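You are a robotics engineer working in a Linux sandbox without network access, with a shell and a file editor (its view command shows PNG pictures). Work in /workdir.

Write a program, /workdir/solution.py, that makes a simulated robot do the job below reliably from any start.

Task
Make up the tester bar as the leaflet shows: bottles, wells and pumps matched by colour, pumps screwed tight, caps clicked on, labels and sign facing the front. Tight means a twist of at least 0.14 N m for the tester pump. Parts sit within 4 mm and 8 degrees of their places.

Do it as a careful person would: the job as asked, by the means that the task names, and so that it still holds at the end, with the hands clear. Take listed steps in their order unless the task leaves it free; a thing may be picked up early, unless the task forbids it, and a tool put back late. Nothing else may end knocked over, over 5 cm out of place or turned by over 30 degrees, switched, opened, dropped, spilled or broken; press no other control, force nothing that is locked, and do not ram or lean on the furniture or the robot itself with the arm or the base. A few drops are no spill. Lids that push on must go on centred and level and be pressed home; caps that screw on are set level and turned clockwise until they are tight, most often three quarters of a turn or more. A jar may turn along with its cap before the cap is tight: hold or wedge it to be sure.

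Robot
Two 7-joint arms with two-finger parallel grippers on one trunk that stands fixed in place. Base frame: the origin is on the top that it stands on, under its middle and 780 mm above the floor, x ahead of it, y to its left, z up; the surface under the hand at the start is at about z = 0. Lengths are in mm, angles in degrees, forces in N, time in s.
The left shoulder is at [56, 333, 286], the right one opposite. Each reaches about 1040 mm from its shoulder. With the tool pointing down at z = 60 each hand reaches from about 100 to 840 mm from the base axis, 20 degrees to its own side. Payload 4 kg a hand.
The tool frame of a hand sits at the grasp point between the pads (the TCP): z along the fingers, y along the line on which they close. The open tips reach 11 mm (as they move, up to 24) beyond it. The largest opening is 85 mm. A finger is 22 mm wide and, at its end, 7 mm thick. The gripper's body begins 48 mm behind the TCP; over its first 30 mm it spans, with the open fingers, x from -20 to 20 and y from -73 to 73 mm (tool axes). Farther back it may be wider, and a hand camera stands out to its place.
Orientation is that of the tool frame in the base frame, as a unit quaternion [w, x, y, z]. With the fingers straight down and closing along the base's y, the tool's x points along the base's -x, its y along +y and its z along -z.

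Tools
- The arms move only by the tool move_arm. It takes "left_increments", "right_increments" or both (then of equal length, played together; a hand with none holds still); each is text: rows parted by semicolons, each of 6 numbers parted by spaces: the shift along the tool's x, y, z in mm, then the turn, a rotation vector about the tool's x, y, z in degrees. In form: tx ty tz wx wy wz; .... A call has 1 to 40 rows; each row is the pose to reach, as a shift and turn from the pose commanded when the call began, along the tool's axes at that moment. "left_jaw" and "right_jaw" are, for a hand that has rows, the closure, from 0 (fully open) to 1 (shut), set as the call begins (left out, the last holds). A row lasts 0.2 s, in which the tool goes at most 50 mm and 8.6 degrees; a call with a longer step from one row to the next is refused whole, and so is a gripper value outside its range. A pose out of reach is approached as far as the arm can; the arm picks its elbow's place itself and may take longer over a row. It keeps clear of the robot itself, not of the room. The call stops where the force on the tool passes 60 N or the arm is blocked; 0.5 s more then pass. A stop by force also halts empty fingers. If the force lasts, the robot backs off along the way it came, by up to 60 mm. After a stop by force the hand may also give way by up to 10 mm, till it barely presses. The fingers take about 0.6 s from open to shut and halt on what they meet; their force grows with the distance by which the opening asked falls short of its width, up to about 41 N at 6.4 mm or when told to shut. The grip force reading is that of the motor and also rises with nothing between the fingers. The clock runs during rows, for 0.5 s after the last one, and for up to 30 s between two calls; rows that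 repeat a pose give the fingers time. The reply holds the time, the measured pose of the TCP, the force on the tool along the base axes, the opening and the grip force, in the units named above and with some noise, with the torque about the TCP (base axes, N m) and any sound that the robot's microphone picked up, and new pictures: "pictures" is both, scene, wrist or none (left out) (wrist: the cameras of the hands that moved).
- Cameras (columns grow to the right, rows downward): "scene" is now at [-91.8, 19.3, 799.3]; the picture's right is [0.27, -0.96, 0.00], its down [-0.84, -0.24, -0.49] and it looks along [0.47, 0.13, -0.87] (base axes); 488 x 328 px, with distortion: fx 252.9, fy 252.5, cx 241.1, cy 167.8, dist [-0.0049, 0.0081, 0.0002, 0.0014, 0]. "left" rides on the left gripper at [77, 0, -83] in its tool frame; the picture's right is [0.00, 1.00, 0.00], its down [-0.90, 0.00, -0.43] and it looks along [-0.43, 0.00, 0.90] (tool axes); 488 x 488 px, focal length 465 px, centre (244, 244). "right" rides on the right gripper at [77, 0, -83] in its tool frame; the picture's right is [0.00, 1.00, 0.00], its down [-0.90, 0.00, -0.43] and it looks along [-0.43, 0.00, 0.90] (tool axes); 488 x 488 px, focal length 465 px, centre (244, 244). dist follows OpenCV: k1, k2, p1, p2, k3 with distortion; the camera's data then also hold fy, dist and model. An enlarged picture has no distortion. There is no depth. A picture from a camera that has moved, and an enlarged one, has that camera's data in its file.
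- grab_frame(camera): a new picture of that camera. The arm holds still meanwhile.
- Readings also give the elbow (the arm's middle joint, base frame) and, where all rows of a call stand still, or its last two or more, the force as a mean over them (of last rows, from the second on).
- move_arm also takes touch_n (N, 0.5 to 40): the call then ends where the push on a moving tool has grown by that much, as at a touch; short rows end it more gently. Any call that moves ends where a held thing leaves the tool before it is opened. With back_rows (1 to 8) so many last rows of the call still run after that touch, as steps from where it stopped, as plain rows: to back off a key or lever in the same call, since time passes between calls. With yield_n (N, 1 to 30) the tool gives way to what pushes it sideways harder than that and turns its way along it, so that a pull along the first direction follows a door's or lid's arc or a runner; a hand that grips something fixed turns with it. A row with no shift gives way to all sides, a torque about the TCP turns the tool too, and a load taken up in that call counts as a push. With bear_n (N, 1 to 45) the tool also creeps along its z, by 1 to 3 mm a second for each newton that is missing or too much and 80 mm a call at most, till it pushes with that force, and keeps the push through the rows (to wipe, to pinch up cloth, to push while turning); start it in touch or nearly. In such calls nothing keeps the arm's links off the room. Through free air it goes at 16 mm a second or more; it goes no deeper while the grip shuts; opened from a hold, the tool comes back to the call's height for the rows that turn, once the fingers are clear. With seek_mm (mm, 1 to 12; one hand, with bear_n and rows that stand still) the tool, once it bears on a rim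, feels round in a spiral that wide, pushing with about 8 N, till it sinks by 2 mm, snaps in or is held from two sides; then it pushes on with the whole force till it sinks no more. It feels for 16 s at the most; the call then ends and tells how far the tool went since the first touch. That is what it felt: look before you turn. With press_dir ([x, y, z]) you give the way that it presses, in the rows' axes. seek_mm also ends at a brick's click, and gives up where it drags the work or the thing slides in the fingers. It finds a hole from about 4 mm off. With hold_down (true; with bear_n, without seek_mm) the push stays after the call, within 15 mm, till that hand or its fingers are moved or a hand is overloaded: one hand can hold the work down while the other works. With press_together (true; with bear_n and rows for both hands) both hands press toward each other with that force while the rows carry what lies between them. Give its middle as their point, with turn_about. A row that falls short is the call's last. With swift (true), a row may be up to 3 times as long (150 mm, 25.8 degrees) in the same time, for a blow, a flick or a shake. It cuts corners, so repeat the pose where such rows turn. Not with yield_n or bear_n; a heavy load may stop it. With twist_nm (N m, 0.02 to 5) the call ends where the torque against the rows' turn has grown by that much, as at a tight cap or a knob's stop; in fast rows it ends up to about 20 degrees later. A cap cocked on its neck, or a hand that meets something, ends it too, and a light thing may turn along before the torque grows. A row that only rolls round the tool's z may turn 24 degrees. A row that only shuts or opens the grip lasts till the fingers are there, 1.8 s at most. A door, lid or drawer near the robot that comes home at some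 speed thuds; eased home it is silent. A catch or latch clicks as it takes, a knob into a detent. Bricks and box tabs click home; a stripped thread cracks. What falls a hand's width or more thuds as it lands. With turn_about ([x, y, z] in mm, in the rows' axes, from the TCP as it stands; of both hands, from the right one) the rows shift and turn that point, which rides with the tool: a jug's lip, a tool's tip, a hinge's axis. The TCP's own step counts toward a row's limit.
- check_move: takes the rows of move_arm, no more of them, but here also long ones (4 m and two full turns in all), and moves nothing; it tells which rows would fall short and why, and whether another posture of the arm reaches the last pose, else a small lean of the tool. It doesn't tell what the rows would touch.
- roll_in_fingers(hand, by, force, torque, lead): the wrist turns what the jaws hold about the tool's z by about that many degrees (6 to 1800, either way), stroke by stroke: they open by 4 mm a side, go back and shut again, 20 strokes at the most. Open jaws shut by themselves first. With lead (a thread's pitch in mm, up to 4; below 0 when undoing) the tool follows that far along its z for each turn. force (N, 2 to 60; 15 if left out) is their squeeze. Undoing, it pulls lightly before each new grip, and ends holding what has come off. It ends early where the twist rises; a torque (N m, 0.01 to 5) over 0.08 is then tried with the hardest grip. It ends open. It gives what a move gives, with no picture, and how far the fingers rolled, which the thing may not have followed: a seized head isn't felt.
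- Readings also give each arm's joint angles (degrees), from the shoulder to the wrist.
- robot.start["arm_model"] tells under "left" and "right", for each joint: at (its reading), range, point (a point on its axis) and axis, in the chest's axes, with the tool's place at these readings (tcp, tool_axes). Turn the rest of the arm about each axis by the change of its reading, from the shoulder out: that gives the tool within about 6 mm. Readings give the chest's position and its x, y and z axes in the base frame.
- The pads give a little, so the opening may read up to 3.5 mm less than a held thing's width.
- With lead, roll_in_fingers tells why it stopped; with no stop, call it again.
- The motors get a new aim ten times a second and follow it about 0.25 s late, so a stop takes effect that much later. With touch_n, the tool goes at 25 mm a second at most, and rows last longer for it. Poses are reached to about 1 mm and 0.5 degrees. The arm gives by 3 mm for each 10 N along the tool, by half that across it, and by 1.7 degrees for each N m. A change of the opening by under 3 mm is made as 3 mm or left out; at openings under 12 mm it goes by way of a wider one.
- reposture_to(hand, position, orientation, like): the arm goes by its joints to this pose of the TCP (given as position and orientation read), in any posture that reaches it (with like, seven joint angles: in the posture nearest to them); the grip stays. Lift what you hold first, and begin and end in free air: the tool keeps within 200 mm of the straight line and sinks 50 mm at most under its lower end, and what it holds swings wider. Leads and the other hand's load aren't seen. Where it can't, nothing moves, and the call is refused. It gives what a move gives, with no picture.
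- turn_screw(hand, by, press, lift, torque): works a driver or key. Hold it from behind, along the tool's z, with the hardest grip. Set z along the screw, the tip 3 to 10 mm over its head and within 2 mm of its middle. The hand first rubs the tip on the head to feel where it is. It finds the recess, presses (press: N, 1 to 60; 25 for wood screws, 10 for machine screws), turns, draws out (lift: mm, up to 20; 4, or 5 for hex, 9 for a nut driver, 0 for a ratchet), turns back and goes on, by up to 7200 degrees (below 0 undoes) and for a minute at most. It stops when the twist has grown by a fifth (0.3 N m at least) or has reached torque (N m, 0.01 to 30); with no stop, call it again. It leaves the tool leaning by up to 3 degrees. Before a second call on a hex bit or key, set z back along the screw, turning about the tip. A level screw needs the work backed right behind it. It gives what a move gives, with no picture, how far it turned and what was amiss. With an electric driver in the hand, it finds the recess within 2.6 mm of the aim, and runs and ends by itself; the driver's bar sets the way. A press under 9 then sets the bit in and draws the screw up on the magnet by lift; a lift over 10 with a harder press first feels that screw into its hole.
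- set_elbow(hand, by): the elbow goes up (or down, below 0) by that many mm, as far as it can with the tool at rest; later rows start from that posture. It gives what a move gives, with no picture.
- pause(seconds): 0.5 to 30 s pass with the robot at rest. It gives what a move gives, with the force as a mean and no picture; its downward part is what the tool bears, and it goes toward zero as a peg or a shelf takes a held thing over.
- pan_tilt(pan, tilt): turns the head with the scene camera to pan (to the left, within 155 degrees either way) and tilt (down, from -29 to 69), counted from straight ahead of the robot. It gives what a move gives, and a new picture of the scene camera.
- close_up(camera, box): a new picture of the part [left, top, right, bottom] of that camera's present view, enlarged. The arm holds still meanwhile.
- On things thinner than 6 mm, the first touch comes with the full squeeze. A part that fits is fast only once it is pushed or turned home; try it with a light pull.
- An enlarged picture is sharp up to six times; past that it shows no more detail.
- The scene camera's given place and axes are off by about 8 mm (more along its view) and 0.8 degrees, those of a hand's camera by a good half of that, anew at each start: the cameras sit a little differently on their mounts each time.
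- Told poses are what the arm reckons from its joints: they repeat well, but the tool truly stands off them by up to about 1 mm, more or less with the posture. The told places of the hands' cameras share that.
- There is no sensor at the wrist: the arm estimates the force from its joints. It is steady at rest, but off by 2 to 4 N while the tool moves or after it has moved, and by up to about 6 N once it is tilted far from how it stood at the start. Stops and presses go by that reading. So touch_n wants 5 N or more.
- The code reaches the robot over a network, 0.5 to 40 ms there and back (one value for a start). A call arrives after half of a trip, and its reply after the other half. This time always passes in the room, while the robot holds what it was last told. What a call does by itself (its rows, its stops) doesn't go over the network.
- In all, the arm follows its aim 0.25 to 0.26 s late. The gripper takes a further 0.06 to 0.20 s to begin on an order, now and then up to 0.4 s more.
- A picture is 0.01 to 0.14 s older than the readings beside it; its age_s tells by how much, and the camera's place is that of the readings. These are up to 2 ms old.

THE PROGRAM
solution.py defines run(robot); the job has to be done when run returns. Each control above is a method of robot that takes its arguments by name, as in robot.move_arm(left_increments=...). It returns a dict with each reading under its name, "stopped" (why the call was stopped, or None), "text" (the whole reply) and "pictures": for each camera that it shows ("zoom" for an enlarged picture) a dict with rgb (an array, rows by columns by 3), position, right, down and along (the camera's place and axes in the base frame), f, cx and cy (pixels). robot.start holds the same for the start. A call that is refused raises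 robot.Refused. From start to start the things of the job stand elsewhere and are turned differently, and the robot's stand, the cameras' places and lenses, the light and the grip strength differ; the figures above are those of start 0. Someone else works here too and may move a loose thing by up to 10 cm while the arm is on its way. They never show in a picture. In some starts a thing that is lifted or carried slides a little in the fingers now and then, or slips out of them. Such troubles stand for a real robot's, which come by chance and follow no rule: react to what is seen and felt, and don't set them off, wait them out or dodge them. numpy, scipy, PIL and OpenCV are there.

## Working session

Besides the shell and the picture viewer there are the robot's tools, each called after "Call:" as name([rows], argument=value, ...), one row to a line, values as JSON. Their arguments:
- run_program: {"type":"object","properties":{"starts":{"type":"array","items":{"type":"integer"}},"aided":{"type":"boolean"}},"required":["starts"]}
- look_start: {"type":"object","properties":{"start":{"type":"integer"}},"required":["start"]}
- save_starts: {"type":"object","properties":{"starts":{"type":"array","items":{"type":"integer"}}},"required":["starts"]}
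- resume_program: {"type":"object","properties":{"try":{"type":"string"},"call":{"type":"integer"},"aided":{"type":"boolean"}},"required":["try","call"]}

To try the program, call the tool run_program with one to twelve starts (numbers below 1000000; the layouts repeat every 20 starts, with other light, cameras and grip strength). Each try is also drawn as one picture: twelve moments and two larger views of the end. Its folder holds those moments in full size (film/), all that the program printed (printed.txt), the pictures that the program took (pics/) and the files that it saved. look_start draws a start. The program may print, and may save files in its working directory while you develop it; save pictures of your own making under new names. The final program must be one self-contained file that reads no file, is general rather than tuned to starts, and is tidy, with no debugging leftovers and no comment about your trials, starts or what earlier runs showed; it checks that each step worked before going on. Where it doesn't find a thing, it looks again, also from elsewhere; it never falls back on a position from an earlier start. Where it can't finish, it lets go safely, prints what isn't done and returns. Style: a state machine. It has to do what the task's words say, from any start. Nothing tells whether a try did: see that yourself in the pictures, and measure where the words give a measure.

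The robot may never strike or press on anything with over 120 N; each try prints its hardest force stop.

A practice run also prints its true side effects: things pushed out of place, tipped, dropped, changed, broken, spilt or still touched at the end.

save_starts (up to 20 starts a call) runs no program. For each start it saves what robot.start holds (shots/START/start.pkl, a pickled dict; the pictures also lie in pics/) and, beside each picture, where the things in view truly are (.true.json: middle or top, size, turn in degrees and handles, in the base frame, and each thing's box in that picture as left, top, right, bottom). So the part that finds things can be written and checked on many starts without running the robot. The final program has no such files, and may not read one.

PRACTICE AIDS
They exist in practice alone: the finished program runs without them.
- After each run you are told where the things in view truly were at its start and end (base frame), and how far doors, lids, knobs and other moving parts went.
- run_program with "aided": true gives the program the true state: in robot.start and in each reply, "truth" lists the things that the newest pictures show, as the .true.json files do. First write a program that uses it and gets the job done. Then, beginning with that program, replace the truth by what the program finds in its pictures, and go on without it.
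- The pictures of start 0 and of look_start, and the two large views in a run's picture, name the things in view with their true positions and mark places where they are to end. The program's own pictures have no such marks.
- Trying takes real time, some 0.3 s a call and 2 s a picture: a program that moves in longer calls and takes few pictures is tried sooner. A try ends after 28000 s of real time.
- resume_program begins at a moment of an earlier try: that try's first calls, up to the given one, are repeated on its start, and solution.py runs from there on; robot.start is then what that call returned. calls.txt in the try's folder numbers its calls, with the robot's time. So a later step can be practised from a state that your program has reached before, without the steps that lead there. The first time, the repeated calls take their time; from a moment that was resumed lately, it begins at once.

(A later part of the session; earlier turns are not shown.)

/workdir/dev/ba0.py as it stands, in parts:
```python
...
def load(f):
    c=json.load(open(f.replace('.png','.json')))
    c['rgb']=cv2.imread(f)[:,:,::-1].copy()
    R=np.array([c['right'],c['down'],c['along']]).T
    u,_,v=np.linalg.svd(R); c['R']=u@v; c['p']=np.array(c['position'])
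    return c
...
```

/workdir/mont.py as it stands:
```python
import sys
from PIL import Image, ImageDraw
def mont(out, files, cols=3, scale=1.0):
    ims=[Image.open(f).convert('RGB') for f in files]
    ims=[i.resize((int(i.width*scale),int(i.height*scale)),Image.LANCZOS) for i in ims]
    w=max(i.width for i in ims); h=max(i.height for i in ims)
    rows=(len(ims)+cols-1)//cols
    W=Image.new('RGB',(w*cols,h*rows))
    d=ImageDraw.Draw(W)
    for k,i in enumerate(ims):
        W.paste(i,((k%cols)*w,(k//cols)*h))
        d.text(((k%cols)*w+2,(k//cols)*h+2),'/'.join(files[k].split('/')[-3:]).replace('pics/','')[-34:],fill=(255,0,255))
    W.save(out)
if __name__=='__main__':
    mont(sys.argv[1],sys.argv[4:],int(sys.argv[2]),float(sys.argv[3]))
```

```bash
cd /workdir && ls && ls dev runs && cat dev/base0.py && cat dev/meas.py
```

```text
dev
mont.py
pics
runs
shots
solution.py
start0
dev:
ba0.py
base0.py
ex1.py
ex2.py
ex3.py
ex4.py
ex5.py
ex6.py
m1.py
m2.py
m2_left.npy
m2_right.npy
m_left.npy
m_right.npy
meas.py

runs:
002_start1
003_start0
004_start2
005_start0
006_start0
007_start0
008_start0
009_start11
009_start13
009_start14
009_start3
009_start4
009_start5
009_start7
009_start8
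import math, pickle
import numpy as np
from scipy.spatial.transform import Rotation as Rot

def quat_to_R(q): return Rot.from_quat([q[1],q[2],q[3],q[0]]).as_matrix()
def R_to_quat(R):
    x,y,z,w=Rot.from_matrix(R).as_quat(); return [float(w),float(x),float(y),float(z)]
def down(phi, tilt=0.0):
    c,s=math.cos(math.radians(phi)),math.sin(math.radians(phi))
    R=np.array([[c,s,0],[s,-c,0],[0,0,-1.0]])
    return R@Rot.from_euler('y',tilt,degrees=True).as_matrix()
CAM_AT=np.array([77.0,0,-83.0]); CAM_ALONG=np.array([-0.4298,0,0.9029])
class Hand:
    def __init__(s,robot,side):
        s.robot=robot; s.side=side; s.take(robot.start)
    def take(s,r):
        s.r=r
        s.p=np.array(r[s.side+'_position'],float); s.R=quat_to_R(r[s.side+'_orientation'])
        s.q=r[s.side+'_joint angles']; s.opening=r[s.side+'_opening']; s.force=np.array(r[s.side+'_contact_force'])
        return r
    def rows(s,way,mm=40,deg=8):
        out=[]; p0,R0=s.p,s.R
        for p1,R1 in way:
            p1=np.array(p1,float); R1=R0 if R1 is None else R1
            w=Rot.from_matrix(R0.T@R1).as_rotvec(degrees=True)
            n=max(1,math.ceil(np.linalg.norm(p1-p0)/mm),math.ceil(np.linalg.norm(w)/deg))
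            for k in range(1,n+1):
                out.append((p0+(p1-p0)*k/n,R0@Rot.from_rotvec(w*k/n,degrees=True).as_matrix()))
            p0,R0=p1,R1
        return out
    def text(s,poses):
        return '; '.join(' '.join('%.2f'%v for v in [*(s.R.T@(p-s.p)),*Rot.from_matrix(s.R.T@R).as_rotvec(degrees=True)]) for p,R in poses)
    def go(s,*way,mm=40,deg=8,jaw=None,hold=0,**kw):
        poses=s.rows(way,mm,deg); poses+= [poses[-1]]*hold
        while poses:
            n=0
            while n<min(40,len(poses)) and Rot.from_matrix(s.R.T@poses[n][1]).magnitude()<math.radians(170): n+=1
            a=dict(kw); a[s.side+'_increments']=s.text(poses[:n]); poses=poses[n:]
            if jaw is not None: a[s.side+'_jaw']=jaw
            r=s.take(s.robot.move_arm(**a))
            if r['stopped']: print('STOP',r['stopped']); break
        return r
    def like(s,p,R):
        sg=1 if s.side=='left' else -1
        w=np.array(p)-R[:,2]*309
        az=math.degrees(math.atan2(w[1]-sg*330,w[0]-60))
        phi=math.degrees(math.atan2(R[1,0],R[0,0]))
        q7=(sg*(az-phi)+180)%360-180
        return [-sg*az,10,0,90,0,80,q7]
    def jump(s,p,R):
        return s.take(s.robot.reposture_to(hand=s.side,position=[float(v) for v in p],orientation=R_to_quat(R),like=s.like(p,R)))
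    def view(s,target,phi,dist,tilt=0):
        R=down(phi,tilt)
        return np.array(target,float)-R@(CAM_ALONG*dist+CAM_AT),R
    def pic(s):
        return s.robot.grab_frame(camera=s.side)['pictures'][s.side]
import json,glob,sys,numpy as np,cv2
from scipy.spatial.transform import Rotation as Rot
from scipy.optimize import least_squares
np.set_printoptions(suppress=True,precision=2,linewidth=170)
class V:
    def __init__(s,f):
        c=json.load(open(f.replace('.png','.json'))); s.name=f
        s.rgb=cv2.imread(f)[:,:,::-1].copy(); s.im=cv2.GaussianBlur(s.rgb.astype(np.float32),(0,0),0.8)
        R=np.array([c['right'],c['down'],c['along']]).T
        u,_,v=np.linalg.svd(R); s.R=u@v; s.p=np.array(c['position']); s.f=c['f']; s.c=np.array([c['cx'],c['cy']])
    def proj(s,P,m):
        p=s.p+s.R@m[:3]; R=s.R@Rot.from_rotvec(m[3:6],degrees=True).as_matrix()
        q=(P-p)@R; return q[:,:2]/q[:,2:]*s.f+s.c
def oval(a,b,n,z,k=64):
    t=np.linspace(0,2*np.pi,k,endpoint=False); c,s=np.cos(t),np.sin(t)
    r=(abs(c/a)**n+abs(s/b)**n)**(-1/n)
    return np.c_[r*c,r*s,np.full(k,z)]
def edges(v,uv,nrm,reach):
    st=max(0.5,reach/30); o=np.arange(-reach-st,reach+st*1.5,st); tan=nrm[:,::-1]*[1,-1]
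    pr=0
    for t in(-2,-1,0,1,2):
        g=(uv[:,None]+nrm[:,None]*o[None,:,None]+tan[:,None]*t-0.5).astype(np.float32)
        pr=pr+cv2.remap(v.im,g[...,0],g[...,1],cv2.INTER_LINEAR,borderMode=cv2.BORDER_REPLICATE)/5
    g=np.linalg.norm(pr[:,2:]-pr[:,:-2],axis=2)/(2*st); o=o[1:-1]
    k=np.argmax((g*np.exp(-.5*(o/reach)**2))[:,1:-1],1)+1; i=np.arange(len(k))
    a,b,c=g[i,k-1],g[i,k],g[i,k+1]
    d=o[k]+st*np.clip(0.5*(a-c)/np.minimum(a-2*b+c,-1e-6),-1,1)
    ok=(b>=a)&(b>=c)&(b>2)&(uv>3).all(1)&(uv<485).all(1)
    return d,ok
def fit(views,model,x0,reaches,prior=None):
    """model(x,view)->(points, next points, mount)"""
    x=np.array(x0,float)
    for rmm in reaches:
        obs=[]
        for v in views:
            P,Q,m=model(x,v); uv=v.proj(P,m); t=v.proj(Q,m)-uv; t/=np.linalg.norm(t,axis=1)[:,None]+1e-9
            n=t[:,::-1]*[1,-1]; sc=v.f/np.linalg.norm(P.mean(0)-v.p)
            d,ok=edges(v,uv,n,max(1.5,rmm*sc)); obs.append((uv+n*d[:,None],n,ok,sc))
        def res(x):
            r=[]
            for v,(e,n,ok,sc) in zip(views,obs):
                P,Q,m=model(x,v); r.append((((v.proj(P,m)-e)*n).sum(1)/sc)[ok])
            return np.concatenate(r+([prior(x)] if prior else []))
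        x=least_squares(res,x,loss='cauchy',f_scale=max(0.1,rmm/4),x_scale='jac',max_nfev=15).x
    r=res(x); print('med',np.median(abs(r)).round(3),len(r))
    return x
def draw(views,model,x,out,cols=4):
    ims=[]
    for v in views:
        P,Q,m=model(x,v); im=v.rgb.copy()
        for u in v.proj(P,m):
            if abs(u).max()<2000: cv2.circle(im,(int((u[0]-.5)*16),int((u[1]-.5)*16)),12,(255,0,255),-1,cv2.LINE_AA,4)
        ims.append(im)
    while len(ims)%cols: ims.append(ims[0]*0)
    cv2.imwrite(out,np.vstack([np.hstack(ims[i:i+cols]) for i in range(0,len(ims),cols)])[:,:,::-1])
```

```bash
cd /workdir && cat dev/ex6.py && cat dev/m2.py && ls shots/0 shots/0/pics && python3 -c "
import json
d=json.load(open('shots/0/pics/000_scene.true.json'))
print(type(d))
for t in (d if isinstance(d,list) else d.get('things',d)): print(t)
" | head -60
```

```text
def run(robot):
    L=Hand(robot,'left'); Rr=Hand(robot,'right')
    P=[t['centre'] for t in robot.start['truth'] if t['name']=='tester pump']
    off=np.array([max(p[0] for p in P)-440,max(p[1] for p in P)+171,0.])
    log={}
    def snap(H,tag):
        r=robot.grab_frame(camera=H.side); log[tag]=(H.side,r['pictures'][H.side],r['truth'],H.p,H.R)
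    def shot(H,tag,t,phi,d,tilt=0):
        p,R=H.view(np.array(t)+off,phi,d,tilt)
        if H.p[2]<330: H.go(([H.p[0],H.p[1],330],None))
        H.jump([p[0],p[1],max(p[2],330)],R)
        r=H.go((p,R),hold=2)
        if np.linalg.norm(H.p-p)>2: print(tag,'short',H.p-p,H.q)
        snap(H,tag)
    L.go((L.p+[0,0,380-L.p[2]],None)); Rr.go((Rr.p+[0,0,380-Rr.p[2]],None)); Rr.jump([300,-300,380],down(90))
    shot(L,'Lbar0',[260,270,40],0,420,20)
    shot(L,'Lbar1',[260,270,40],90,360,0)
    shot(L,'Lbar2',[260,153,50],49,200,0)
    L.go((L.view(np.array([260,153,50])+off,-41,200)),(L.view(np.array([260,153,50])+off,-131,200)),hold=2); snap(L,'Lbar3')
    shot(L,'Lbot0',[350,560,60],90,400,25)
    shot(L,'Lbot1',[350,560,60],160,330,0)
    shot(L,'Lbot2',[370,560,60],0,330,0)
    shot(L,'Lpump',[405,-171,110],-90,260,10)
    shot(L,'Lcap',[250,-168,20],-90,240,0)
    L.go(([250,100,330],None)); L.jump([200,650,380],down(150))
    shot(Rr,'Rbar0',[260,232,40],100,340,0)
    shot(Rr,'Rbar2',[260,153,50],157,200,0)
    Rr.go((Rr.view(np.array([260,153,50])+off,67,200)),(Rr.view(np.array([260,153,50])+off,-23,200)),hold=2); snap(Rr,'Rbar3')
    shot(Rr,'Rall',[320,-205,40],90,400,25)
    shot(Rr,'Rcap0',[250,-205,20],90,260,0)
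    shot(Rr,'Rcap1',[250,-205,20],-20,260,0)
    shot(Rr,'Rpump',[405,-205,110],150,260,0)
    pickle.dump((off,log),open('survey.pkl','wb'))
from meas import *
R='runs/005_start0/pics/'
def rz(a): return Rot.from_euler('z',a,degrees=True).as_matrix()
mL=np.array([-1.87,-2.0,-0.83,0.06,0.21,0.1]); mR=np.array([-0.3,-3.8,-3.1,-0.44,0,0])
def hull(v,P,m,step=1.5):
    uv=v.proj(P,m); h=cv2.convexHull(uv.astype(np.float32),returnPoints=False)[:,0]
    return h
def lines(C,k):
    P=[];Q=[]
    for a,b in zip(C,np.roll(C,1,0)):
        n=max(2,int(np.linalg.norm(b-a)/k)); t=(np.arange(n)+.5)[:,None]/n
        P.append(a+(b-a)*t);Q.append(a+(b-a)*(t+.01))
    return np.vstack(P),np.vstack(Q)
# slot
views=[]
for g,n in enumerate([6,17,28,39,50]):
    for i in (5,6):
        v=V(R+'%03d_zoom.png'%(n+i)); v.g=g; views.append(v)
x2=np.load('dev/m2_left.npy')
def rect(a,b,ka,kb):
    t=np.linspace(-.97,.97,ka); s=np.linspace(-.7,.7,kb)
    P=np.vstack([np.c_[t*0+b,t*a],np.c_[t*0-b,t*a],np.c_[s*b,s*0+a],np.c_[s*b,s*0-a]])
    Q=P+np.vstack([np.tile([0,1],(2*ka,1)),np.tile([1,0],(2*kb,1))])
    return P,Q
def model(x,v):
    sx,sy,sz,a,b,w=x
    P,Q=map(np.vstack,zip(rect(a,b,120,6),rect(a-w,b-w,120,6)))
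    T=lambda A:(np.c_[A,np.zeros(len(A))]+[sx,sy,sz])@rz(x2[9]).T+x2[6:9]+x2[14+3*v.g:17+3*v.g]
    return T(P),T(Q),x2[:6]
x=fit(views,model,[-54,0,-16,79,5.5,1.5],[3,2,2,1,1,.7,.5]); print(x)
draw(views[:8],model,x,'pics/a.png')
def bp(f,m,u,v,plane):
    w=V(R+f); p=w.p+w.R@m[:3]; RR=w.R@Rot.from_rotvec(m[3:6],degrees=True).as_matrix()
    d=RR@np.array([(u-w.c[0])/w.f,(v-w.c[1])/w.f,1]); return p,d
# rectified side views onto the vertical plane through an axis
def side(f,m,c,z0,z1,half,s=6):
    w=V(R+f); d=np.array(c)-w.p[:2]; d/=np.linalg.norm(d); e=np.array([d[1],-d[0]])
    U,Z=np.meshgrid(np.arange(-half*s,half*s)/s,np.arange(z1*s,z0*s,-1)/s)
    P=np.stack([c[0]+U*e[0],c[1]+U*e[1],Z],-1).reshape(-1,3)
    g=(w.proj(P,m)-.5).reshape(*U.shape,2).astype(np.float32)
    im=cv2.remap(w.rgb,g[...,0],g[...,1],cv2.INTER_CUBIC)
    for z in range(z0,z1,10):
        cv2.line(im,(0,(z1-z)*s),(20,(z1-z)*s),(255,0,255)); cv2.putText(im,str(z),(0,(z1-z)*s-2),0,.4,(255,0,255))
    return im
ims=[side('126_zoom.png',mR,[370,-171],0,160,35),side('127_zoom.png',mR,[370,-171],0,160,35),side('062_zoom.png',mL,[335,615],0,160,35),side('077_zoom.png',mL,[340,525],0,160,35)]
cv2.imwrite('pics/b.png',np.hstack(ims)[:,:,::-1])
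shots/0:
pics
start.pkl

shots/0/pics:
000_left.json
000_left.png
000_left.true.json
000_right.json
000_right.png
000_right.true.json
000_scene.json
000_scene.png
000_scene.true.json
<class 'dict'>
{'name': 'tester bottle', 'centre': [335.0, 615.0, 66.0], 'size': [48.0, 32.0, 116.0], 'yaw': -82.0, 'tilt': 0, 'foot_top_z': [8.0, 124.0], 'box': [103, 119, 127, 144]}
{'name': 'tester bottle', 'centre': [413.0, 610.0, 66.0], 'size': [48.0, 32.0, 116.0], 'yaw': -104.0, 'tilt': 0, 'foot_top_z': [8.0, 124.0], 'box': [116, 103, 137, 127]}
{'name': 'tester bottle', 'centre': [340.0, 525.0, 66.0], 'size': [48.0, 32.0, 116.0], 'yaw': -70.0, 'tilt': 0, 'foot_top_z': [8.0, 124.0], 'box': [127, 123, 149, 148]}
{'name': 'tester bottle', 'centre': [415.0, 522.0, 66.0], 'size': [48.0, 32.0, 116.0], 'yaw': -96.0, 'tilt': 0, 'foot_top_z': [8.0, 124.0], 'box': [138, 107, 158, 133]}
{'name': 'tester sign', 'centre': [245.0, 575.0, 29.0], 'size': [150.0, 4.0, 42.0], 'yaw': -90.0, 'tilt': 0, 'foot_top_z': [8.0, 50.0], 'box': [98, 153, 138, 168]}
{'name': 'tester pump', 'centre': [440.0, -171.0, 79.0], 'size': [30.0, 30.0, 131.0], 'yaw': -90.0, 'tilt': 0, 'foot_top_z': [13.0, 144.0], 'box': [336, 139, 347, 153]}
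{'name': 'dust cap', 'centre': [217.0, -168.0, 25.0], 'size': [26.0, 26.0, 34.0], 'yaw': 180.0, 'tilt': 0, 'foot_top_z': [8.0, 42.0], 'box': [320, 213, 331, 225]}
{'name': 'tester pump', 'centre': [370.0, -171.0, 79.0], 'size': [30.0, 30.0, 131.0], 'yaw': -90.0, 'tilt': 0, 'foot_top_z': [13.0, 144.0], 'box': [330, 158, 346, 179]}
{'name': 'dust cap', 'centre': [217.0, -240.0, 25.0], 'size': [26.0, 26.0, 34.0], 'yaw': 180.0, 'tilt': 0, 'foot_top_z': [8.0, 42.0], 'box': [343, 219, 356, 231]}
{'name': 'tester pump', 'centre': [440.0, -241.0, 79.0], 'size': [30.0, 30.0, 131.0], 'yaw': -90.0, 'tilt': 0, 'foot_top_z': [13.0, 144.0], 'box': [357, 144, 371, 158]}
{'name': 'dust cap', 'centre': [281.0, -168.0, 25.0], 'size': [26.0, 26.0, 34.0], 'yaw': 180.0, 'tilt': 0, 'foot_top_z': [8.0, 42.0], 'box': [322, 195, 333, 207]}
{'name': 'tester pump', 'centre': [370.0, -241.0, 79.0], 'size': [30.0, 30.0, 131.0], 'yaw': -90.0, 'tilt': 0, 'foot_top_z': [13.0, 144.0], 'box': [351, 163, 371, 184]}
{'name': 'dust cap', 'centre': [281.0, -240.0, 25.0], 'size': [26.0, 26.0, 34.0], 'yaw': 180.0, 'tilt': 0, 'foot_top_z': [8.0, 42.0], 'box': [345, 201, 356, 212]}
{'name': 'flip lid', 'centre': [655.0, 65.0, 265.0], 'handles': [[635.0, 65.0, 262.0]], 'moves': 'turns', 'axis': [0.04, 1.0, 0.0], 'pivot': [673.0, 64.0, 261.0], 'now': -0.0, 'shut_open': [0.0, 165.0], 'box': [278, 47, 298, 57]}
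{'name': 'flip lid', 'centre': [655.0, -107.0, 270.0], 'handles': [[635.0, -107.0, 267.0]], 'moves': 'turns', 'axis': [0.04, 1.0, 0.0], 'pivot': [673.0, -108.0, 266.0], 'now': -0.0, 'shut_open': [0.0, 165.0], 'box': [337, 54, 354, 65]}
{'name': 'conditioner bottle', 'centre': [581.0, 158.0, 161.0], 'size': [62.0, 44.0, 213.0], 'yaw': -89.0, 'tilt': 0, 'foot_top_z': [55.0, 268.0], 'box': [244, 57, 264, 87]}
```

View /workdir/start0/pics/000_scene.png

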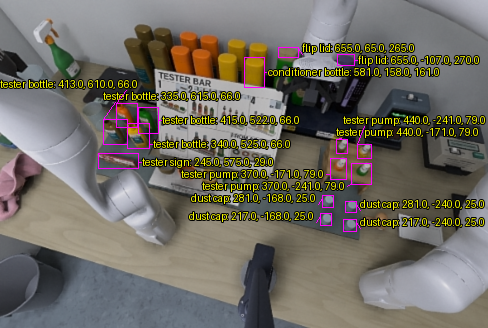

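```bash
cd /workdir && ls runs/009_start8/pics runs/009_start8; python3 mont.py pics/a.png 4 1 runs/009_start8/pics/*left.png; python3 - <<'E'
import json,glob
for s in range(20):
    T={}
    for f in glob.glob(f'shots/{s}/pics/*.true.json'):
        d=json.load(open(f))
        for t in d['things']:
            if t['name'] in('tester bottle','dust cap'):
                T[(t['name'],tuple(t['centre']))]=t
    print(s,' | '.join(f"{k[0][-3:]} {int(k[1][0])},{int(k[1][1])} y{int(t['yaw'])}"+(' L' if t['tilt']>30 else '') for k,t in sorted(T.items())))
E
```

```text
runs/009_start8:
calls.txt
film
film.png
pics
printed.txt
solution.py

runs/009_start8/pics:
000_left.json
000_left.png
000_right.json
000_right.png
000_scene.json
000_scene.png
008_left.json
008_left.png
012_left.json
012_left.png
017_left.json
017_left.png
021_left.json
021_left.png
026_left.json
026_left.png
029_left.json
029_left.png
035_left.json
035_left.png
0 cap 217,-240 y180 | cap 217,-168 y180 | cap 281,-240 y180 | cap 281,-168 y180 | tle 335,615 y-82 | tle 340,525 y-70 | tle 413,610 y-104 | tle 415,522 y-96
1 cap 217,-168 y180 | cap 221,-249 y97 L | cap 281,-240 y180 | cap 281,-168 y180 | tle 335,615 y-82 | tle 340,525 y-70 | tle 415,522 y-96 | tle 429,618 y64
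2 cap 220,-231 y121 L | cap 234,-297 y-61 L | cap 281,-290 y180 | cap 281,-218 y180 | tle 335,565 y-82 | tle 340,475 y-70 | tle 413,560 y-104 | tle 415,472 y-96
3 cap 209,-158 y36 L | cap 217,-240 y180 | cap 281,-240 y180 | cap 281,-151 y61 L | tle 335,615 y-82 | tle 340,525 y-70 | tle 403,537 y176 | tle 413,610 y-104
4 cap 200,-248 y-78 L | cap 217,-168 y180 | cap 280,-181 y101 L | cap 281,-240 y180 | tle 335,615 y-82 | tle 348,541 y-29 | tle 415,522 y-96 | tle 421,603 y-177
5 cap 206,-168 y16 L | cap 217,-240 y180 | cap 281,-240 y180 | cap 281,-168 y180 | tle 340,525 y-70 | tle 421,542 y139 | tle 421,620 y74
6 cap 217,-240 y180 | cap 217,-168 y180 | cap 269,-172 y-78 L | cap 281,-240 y180 | tle 331,531 y112 | tle 335,615 y-82 | tle 413,610 y-104 | tle 415,522 y-96
7 cap 225,-230 y-99 L | cap 233,-161 y178 L | cap 281,-240 y180 | cap 281,-168 y180 | tle 340,525 y-70 | tle 347,596 y29 | tle 413,610 y-104 | tle 415,522 y-96
8 cap 167,-240 y180 | cap 167,-168 y180 | cap 231,-168 y180 | cap 246,-247 y-148 L | tle 272,605 y-171 | tle 290,525 y-70 | tle 365,522 y-96 | tle 381,607 y21
9 cap 217,-290 y180 | cap 217,-218 y180 | cap 281,-290 y180 | cap 281,-218 y180 | tle 323,547 y-22 | tle 340,475 y-70 | tle 413,560 y-104 | tle 415,472 y-96
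10 cap 199,-174 y-150 L | cap 214,-223 y-6 L | cap 281,-240 y180 | cap 281,-168 y180 | tle 340,525 y-70 | tle 341,596 y-115 | tle 413,610 y-104 | tle 415,522 y-96
11 cap 218,-153 y142 L | cap 233,-233 y-127 L | cap 282,-157 y-90 L | cap 292,-245 y97 L | tle 335,615 y-82 | tle 340,511 y6 | tle 413,610 y-104 | tle 415,522 y-96
12 cap 217,-240 y180 | cap 217,-168 y180 | cap 281,-240 y180 | cap 281,-168 y180 | tle 340,525 y-70 | tle 346,606 y114 | tle 413,610 y-104 | tle 415,522 y-96
13 cap 205,-246 y-60 L | cap 223,-188 y-102 L | cap 281,-240 y180 | cap 289,-181 y-131 L | tle 335,615 y-82 | tle 340,525 y-70 | tle 413,610 y-104 | tle 415,522 y-96
14 cap 167,-290 y180 | cap 167,-218 y180 | cap 221,-278 y-89 L | cap 231,-218 y180 | tle 273,574 y-61 | tle 290,475 y-70 | tle 363,560 y-104 | tle 365,472 y-96
15 cap 201,-163 y131 L | cap 217,-240 y180 | cap 281,-240 y180 | cap 281,-168 y180 | tle 326,529 y10 | tle 335,615 y-82 | tle 413,610 y-104 | tle 415,522 y-96
16 cap 217,-240 y180 | cap 217,-168 y180 | cap 281,-240 y180 | cap 281,-168 y180 | tle 335,615 y-82 | tle 340,525 y-70 | tle 413,610 y-104 | tle 415,522 y-96
17 cap 217,-240 y180 | cap 217,-168 y180 | cap 281,-240 y180 | cap 295,-181 y86 L | tle 335,615 y-82 | tle 340,525 y-70 | tle 413,610 y-104 | tle 415,522 y-96
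18 cap 217,-240 y180 | cap 217,-168 y180 | cap 281,-240 y180 | cap 294,-156 y42 L | tle 335,615 y-82 | tle 340,525 y-70 | tle 413,610 y-104 | tle 415,522 y-96
19 cap 217,-240 y180 | cap 217,-168 y180 | cap 272,-234 y127 L | cap 281,-168 y180 | tle 328,534 y130 | tle 335,615 y-82 | tle 395,618 y53 | tle 415,522 y-96
```

View /workdir/pics/a.png

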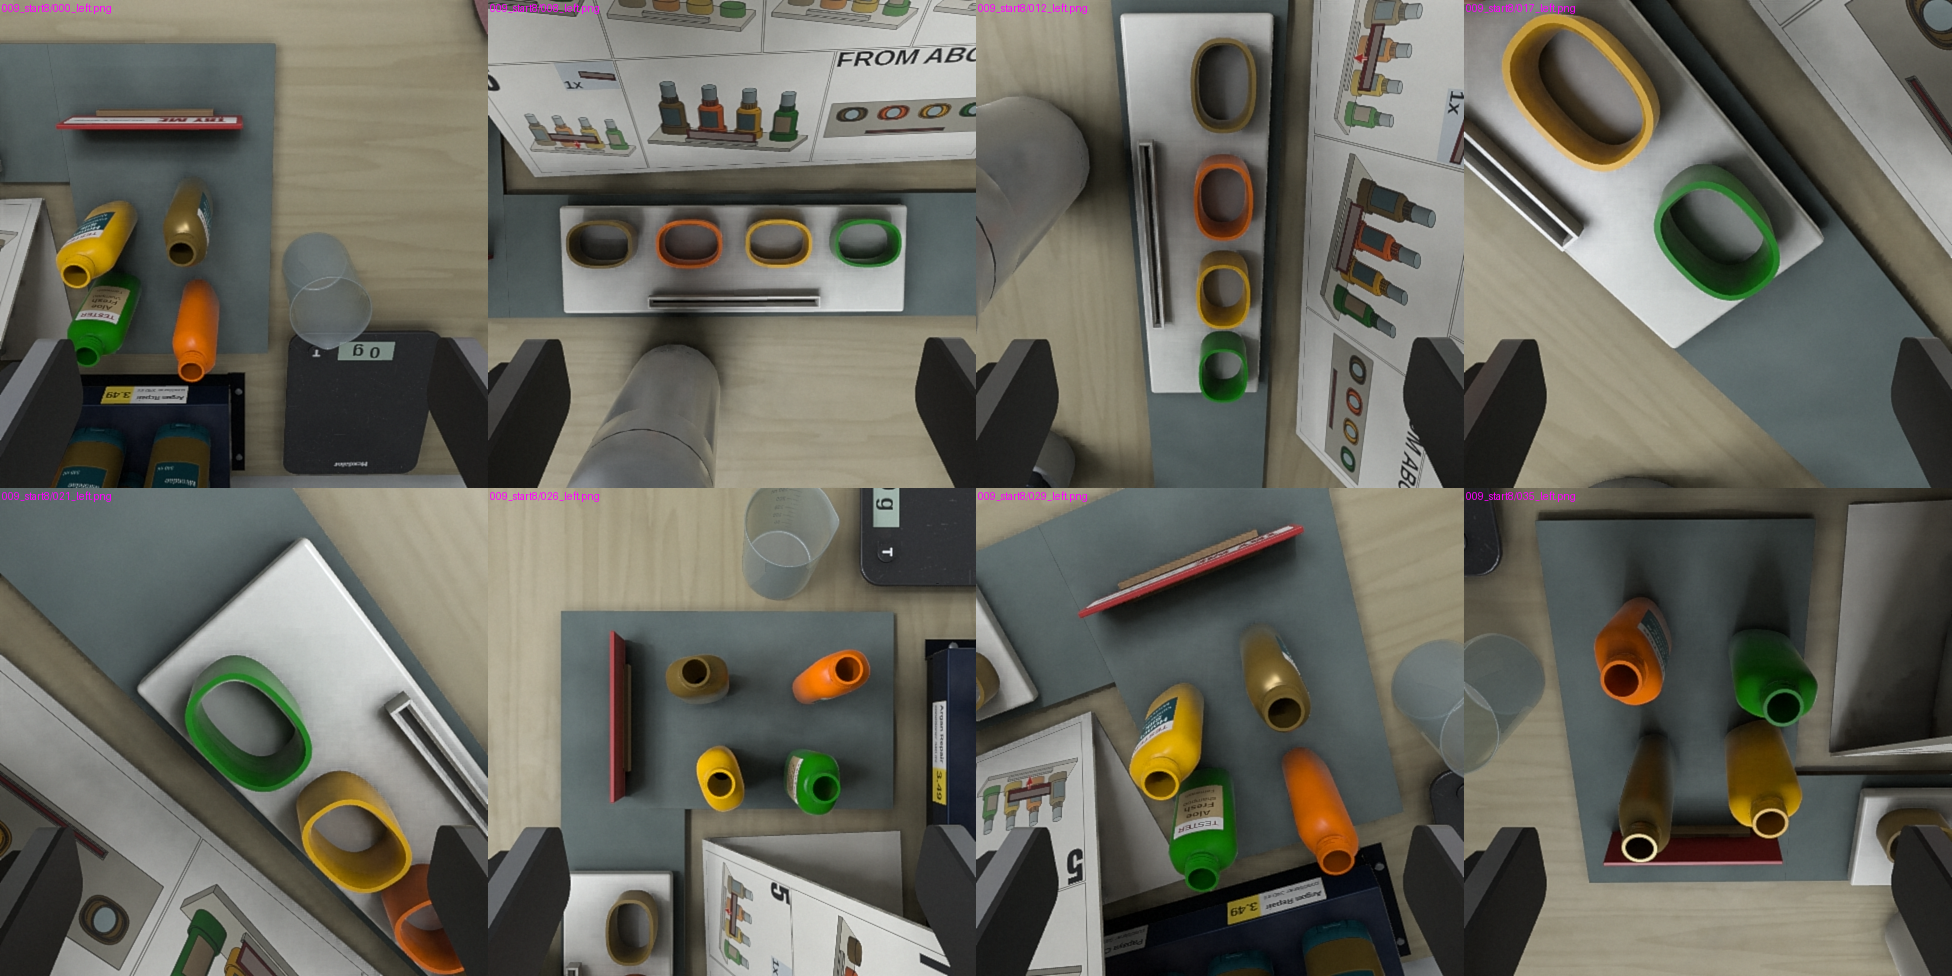

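```bash
cd /workdir && cat runs/009_start8/calls.txt | cut -c1-200 | head -50; python3 - <<'E'
import pickle
for s in range(20):
    d=pickle.load(open(f'shots/{s}/start.pkl','rb'))
    print(s,d['left_position'],d['left_joint angles'],d['right_position'],d['right_joint angles'],d['head pan, tilt'])
print(d.keys())
print(d['arm_model'])
E
```

```text
1 1.3 s move_arm
2 2.0 s move_arm
3 5.2 s reposture_to
4 10.6 s reposture_to
5 11.7 s move_arm
6 11.7 s grab_frame
7 15.0 s reposture_to
8 16.4 s move_arm
9 16.4 s grab_frame
10 17.3 s move_arm
11 20.2 s reposture_to
12 22.1 s move_arm
13 22.2 s grab_frame
14 27.1 s move_arm
15 28.4 s move_arm
16 28.4 s grab_frame
17 30.0 s move_arm
18 39.1 s reposture_to
19 40.3 s move_arm
20 40.3 s grab_frame
21 42.4 s reposture_to
22 43.8 s move_arm
23 43.8 s grab_frame
24 44.7 s move_arm
25 52.5 s reposture_to
26 53.8 s move_arm
27 53.8 s grab_frame
28 54.8 s move_arm
0 [209.2, 646.1, 320.3] [-49.9, 5.8, 16.9, 98.1, -1.7, 76.3, -112.9] [375.7, -13.5, 336.2] [45.3, 18.7, 0.5, 78.4, -0.1, 82.8, 135.2] [15.8, 60.8]
1 [266.8, 758.2, 287.9] [-47.8, 24.6, 25.9, 80.4, -10.8, 77.4, -106.1] [375.6, -20.8, 346.2] [44.5, 17.9, 0.4, 77.7, -0.1, 84.5, 135.8] [24.8, 63.1]
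2 [410.9, 356.8, 314.3] [116.3, -44.4, 71.9, 99.9, 42.0, 95.2, 133.8] [450.8, -90.8, 300.3] [11.9, 24.0, -29.8, 80.7, 11.9, 78.5, 138.1] [13.5, 65.5]
3 [259.4, 761.8, 299.8] [-36.8, 27.4, 46.2, 79.2, -19.6, 81.6, -97.3] [375.8, 11.9, 358.0] [49.3, 20.9, 3.5, 71.1, -1.3, 88.0, 134.1] [16.0, 60.6]
4 [211.7, 645.6, 373.6] [-32.5, 4.9, 35.8, 89.9, -2.9, 86.1, -111.6] [375.7, -8.4, 280.9] [44.6, 20.8, -1.0, 85.7, 0.2, 73.5, 134.4] [25.2, 59.2]
5 [442.3, 443.6, 284.7] [7.6, 14.6, 31.5, 95.6, -8.1, 72.0, -154.4] [375.5, -27.4, 290.3] [41.2, 18.8, -3.4, 86.9, 1.2, 74.4, 135.2] [24.9, 61.6]
6 [413.0, 471.6, 338.1] [0.5, 9.8, 27.5, 90.9, -4.6, 80.5, -152.6] [373.9, -41.1, 297.2] [37.7, 17.3, -6.5, 87.9, 2.0, 75.0, 135.6] [17.1, 61.0]
7 [360.7, 285.5, 365.0] [104.2, -21.3, 71.2, 98.6, 20.1, 88.5, 145.2] [376.1, 0.2, 298.6] [45.6, 20.9, -0.6, 82.1, 0.1, 76.9, 133.7] [15.0, 60.8]
8 [196.5, 652.0, 350.6] [-59.2, 5.1, 9.0, 93.1, -0.8, 81.9, -111.7] [376.1, -14.0, 341.4] [45.5, 18.6, 0.9, 77.5, -0.3, 83.8, 135.4] [18.0, 60.2]
9 [407.4, 360.1, 314.4] [115.2, -44.2, 71.5, 100.3, 41.6, 95.1, 134.3] [373.1, -46.7, 324.8] [33.8, 16.1, -11.2, 84.5, 3.3, 79.7, 134.8] [22.8, 58.3]
10 [415.2, 350.9, 382.2] [112.4, -29.3, 80.7, 88.3, 29.1, 95.9, 150.2] [376.6, -3.1, 289.7] [45.7, 21.0, -0.2, 83.6, 0.1, 75.4, 134.1] [19.2, 60.4]
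11 [441.1, 504.1, 361.1] [-0.5, 15.4, 33.1, 80.6, -8.3, 86.5, -146.7] [375.6, -23.7, 280.8] [41.1, 19.5, -4.1, 87.6, 1.4, 72.9, 134.6] [17.0, 60.6]
12 [213.8, 644.9, 308.5] [-49.2, 6.3, 16.9, 99.8, -1.9, 74.2, -113.5] [456.1, -59.5, 366.3] [26.8, 23.8, -12.5, 66.0, 5.0, 90.6, 141.7] [15.8, 60.7]
13 [268.3, 757.5, 308.4] [-39.9, 25.7, 39.0, 77.8, -16.0, 82.0, -101.8] [376.1, -7.3, 334.6] [45.6, 19.4, 0.2, 77.7, -0.1, 82.8, 134.6] [12.4, 60.6]
14 [451.0, 303.3, 334.6] [-32.5, 16.7, -48.5, 87.6, 12.7, 81.3, 163.4] [371.9, -56.9, 305.1] [33.0, 15.6, -10.6, 88.9, 2.8, 75.8, 136.0] [11.3, 62.7]
15 [266.2, 757.6, 281.1] [-52.6, 24.2, 18.1, 81.3, -7.5, 75.7, -108.9] [374.8, -24.7, 305.8] [40.7, 18.5, -4.6, 84.4, 1.5, 77.2, 134.7] [18.6, 54.3]
16 [264.9, 759.2, 281.9] [-44.4, 25.5, 31.6, 81.4, -13.4, 76.8, -103.5] [374.4, -35.8, 380.9] [42.6, 16.1, -0.4, 73.9, 0.0, 90.0, 136.8] [17.8, 60.5]
17 [435.6, 421.9, 299.0] [9.0, 12.1, 28.6, 95.6, -6.0, 73.9, -159.3] [375.8, -20.5, 329.3] [42.7, 18.3, -2.2, 80.2, 0.7, 81.5, 135.1] [21.3, 62.8]
18 [430.3, 455.8, 343.9] [9.8, 11.8, 36.3, 88.3, -7.0, 82.2, -153.1] [374.2, -32.3, 345.5] [43.2, 16.6, 0.0, 79.7, -0.1, 83.6, 136.7] [13.3, 61.0]
19 [265.2, 759.1, 298.4] [-44.6, 24.9, 31.5, 79.0, -12.9, 79.7, -104.0] [375.0, -34.3, 340.5] [38.4, 16.8, -6.4, 80.4, 1.8, 82.8, 135.1] [20.9, 66.6]
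dict_keys(['stopped', 'text', 'clock', 'left_position', 'left_orientation', 'left_contact_force', 'left_wrist_torque', 'left_opening', 'left_grip_force', 'left_joint angles', 'left_elbow', 'right_position', 'right_orientation', 'right_contact_force', 'right_wrist_torque', 'right_opening', 'right_grip_force', 'right_joint angles', 'right_elbow', 'chest position', 'chest axes', 'head pan, tilt', 'pictures', 'arm_model'])
{'left': {'at': [-44.61, 24.91, 31.48, 79.02, -12.9, 79.65, -103.95], 'range': [[-175.0, 175.0], [-126.0, 126.0], [-175.0, 175.0], [2.0, 145.0], [-175.0, 175.0], [-117.0, 117.0], [-175.0, 175.0]], 'point': [[60.0, 330.0, -128.3], [56.2, 333.8, 0.0], [114.8, 400.6, 190.8], [183.9, 461.1, 380.2], [239.4, 658.3, 341.3], [264.8, 759.3, 322.3], [264.9, 759.3, 154.8]], 'axis': [[0.0, 0.0, -1.0], [-0.7023, 0.7119, 0.0], [0.2999, 0.2958, 0.907], [-0.9361, 0.2746, 0.2199], [0.2377, 0.9545, -0.18], [-0.9703, 0.2417, 0.0003], [-0.0004, -0.0002, -1.0]], 'slides': [False, False, False, False, False, False, False], 'tcp': [264.8, 759.2, 12.8], 'tool_axes': [[-1.0, 0.0006, 0.0004], [0.0006, 1.0, -0.0003], [-0.0004, -0.0002, -1.0]]}, 'right': {'at': [38.44, 16.8, -6.38, 80.44, 1.83, 82.79, 135.14], 'range': [[-175.0, 175.0], [-126.0, 126.0], [-175.0, 175.0], [2.0, 145.0], [-175.0, 175.0], [-117.0, 117.0], [-175.0, 175.0]], 'point': [[60.0, -330.0, -128.3], [63.3, -334.2, 0.0], [114.9, -301.4, 201.4], [158.1, -259.1, 403.0], [300.4, -108.8, 377.4], [374.9, -34.7, 364.2], [374.9, -34.3, 196.8]], 'axis': [[0.0, 0.0, 1.0], [-0.6217, 0.7832, 0.0], [-0.2263, -0.1797, -0.9573], [-0.7012, 0.7123, 0.0321], [-0.7043, -0.699, 0.1242], [-0.7044, 0.7098, 0.0004], [-0.0007, -0.0013, 1.0]], 'slides': [False, False, False, False, False, False, False], 'tcp': [375.0, -34.2, 54.7], 'tool_axes':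 [[-1.0, 0.0014, -0.0007], [0.0014, 1.0, 0.0013], [0.0007, 0.0013, -1.0]]}}
```

```bash
cd /workdir && python3 - <<'E'
import json,glob,collections,numpy as np
A=collections.defaultdict(list)
for s in range(20):
    T={}
    for f in glob.glob(f'shots/{s}/pics/*.true.json'):
        for t in json.load(open(f))['things']: T[(t['name'],tuple(t.get('centre',t.get('top',[0]))))]=t
    P=[t['centre'] for t in T.values() if t['name']=='tester pump']
    off=np.array([max(p[0] for p in P)-440,max(p[1] for p in P)+171,0.])
    for t in T.values():
        if 'size' in t and not t['name'].startswith(('tester b','tester p','dust')) and 'centre' in t:
            A[t['name']].append(np.r_[np.array(t['centre'])-off,t.get('yaw',0),t['size']])
for k,v in A.items():
    v=np.array(v); print(k,len(v),'x',v[:,0].min(),v[:,0].max(),'y',v[:,1].min(),v[:,1].max(),'z',v[:,2].min(),'yaw',v[:,3].min(),v[:,3].max(),'size',v[0,4:])
E
sed -n 1,12p runs/009_start8/printed.txt | cut -c1-300
```

```text
tester sign 18 x 245.0 245.0 y 575.0 575.0 z 29.0 yaw -90.0 -90.0 size [150.   4.  42.]
conditioner bottle 32 x 573.0 593.0 y 142.0 587.0 z 161.0 yaw -98.0 -82.0 size [ 62.  44. 213.]
lab beaker 6 x 395.0 395.0 y 725.0 725.0 z 48.0 yaw -180.0 180.0 size [75. 71. 95.]
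leaflet 1 x 416.0 416.0 y 266.0 266.0 z 133.0 yaw -91.0 -91.0 size [420. 193. 265.]
Traceback (most recent call last):
  File "solution.py", line 79, in run
    shot(L,'Lpump',[405,-171,110],-90,260,10)
    ~~~~^^^^^^^^^^^^^^^^^^^^^^^^^^^^^^^^^^^^^
  File "solution.py", line 67, in shot
    H.jump([p[0],p[1],max(p[2],330)],R)
    ~~~~~~^^^^^^^^^^^^^^^^^^^^^^^^^^^^^
  File "solution.py", line 51, in jump
```

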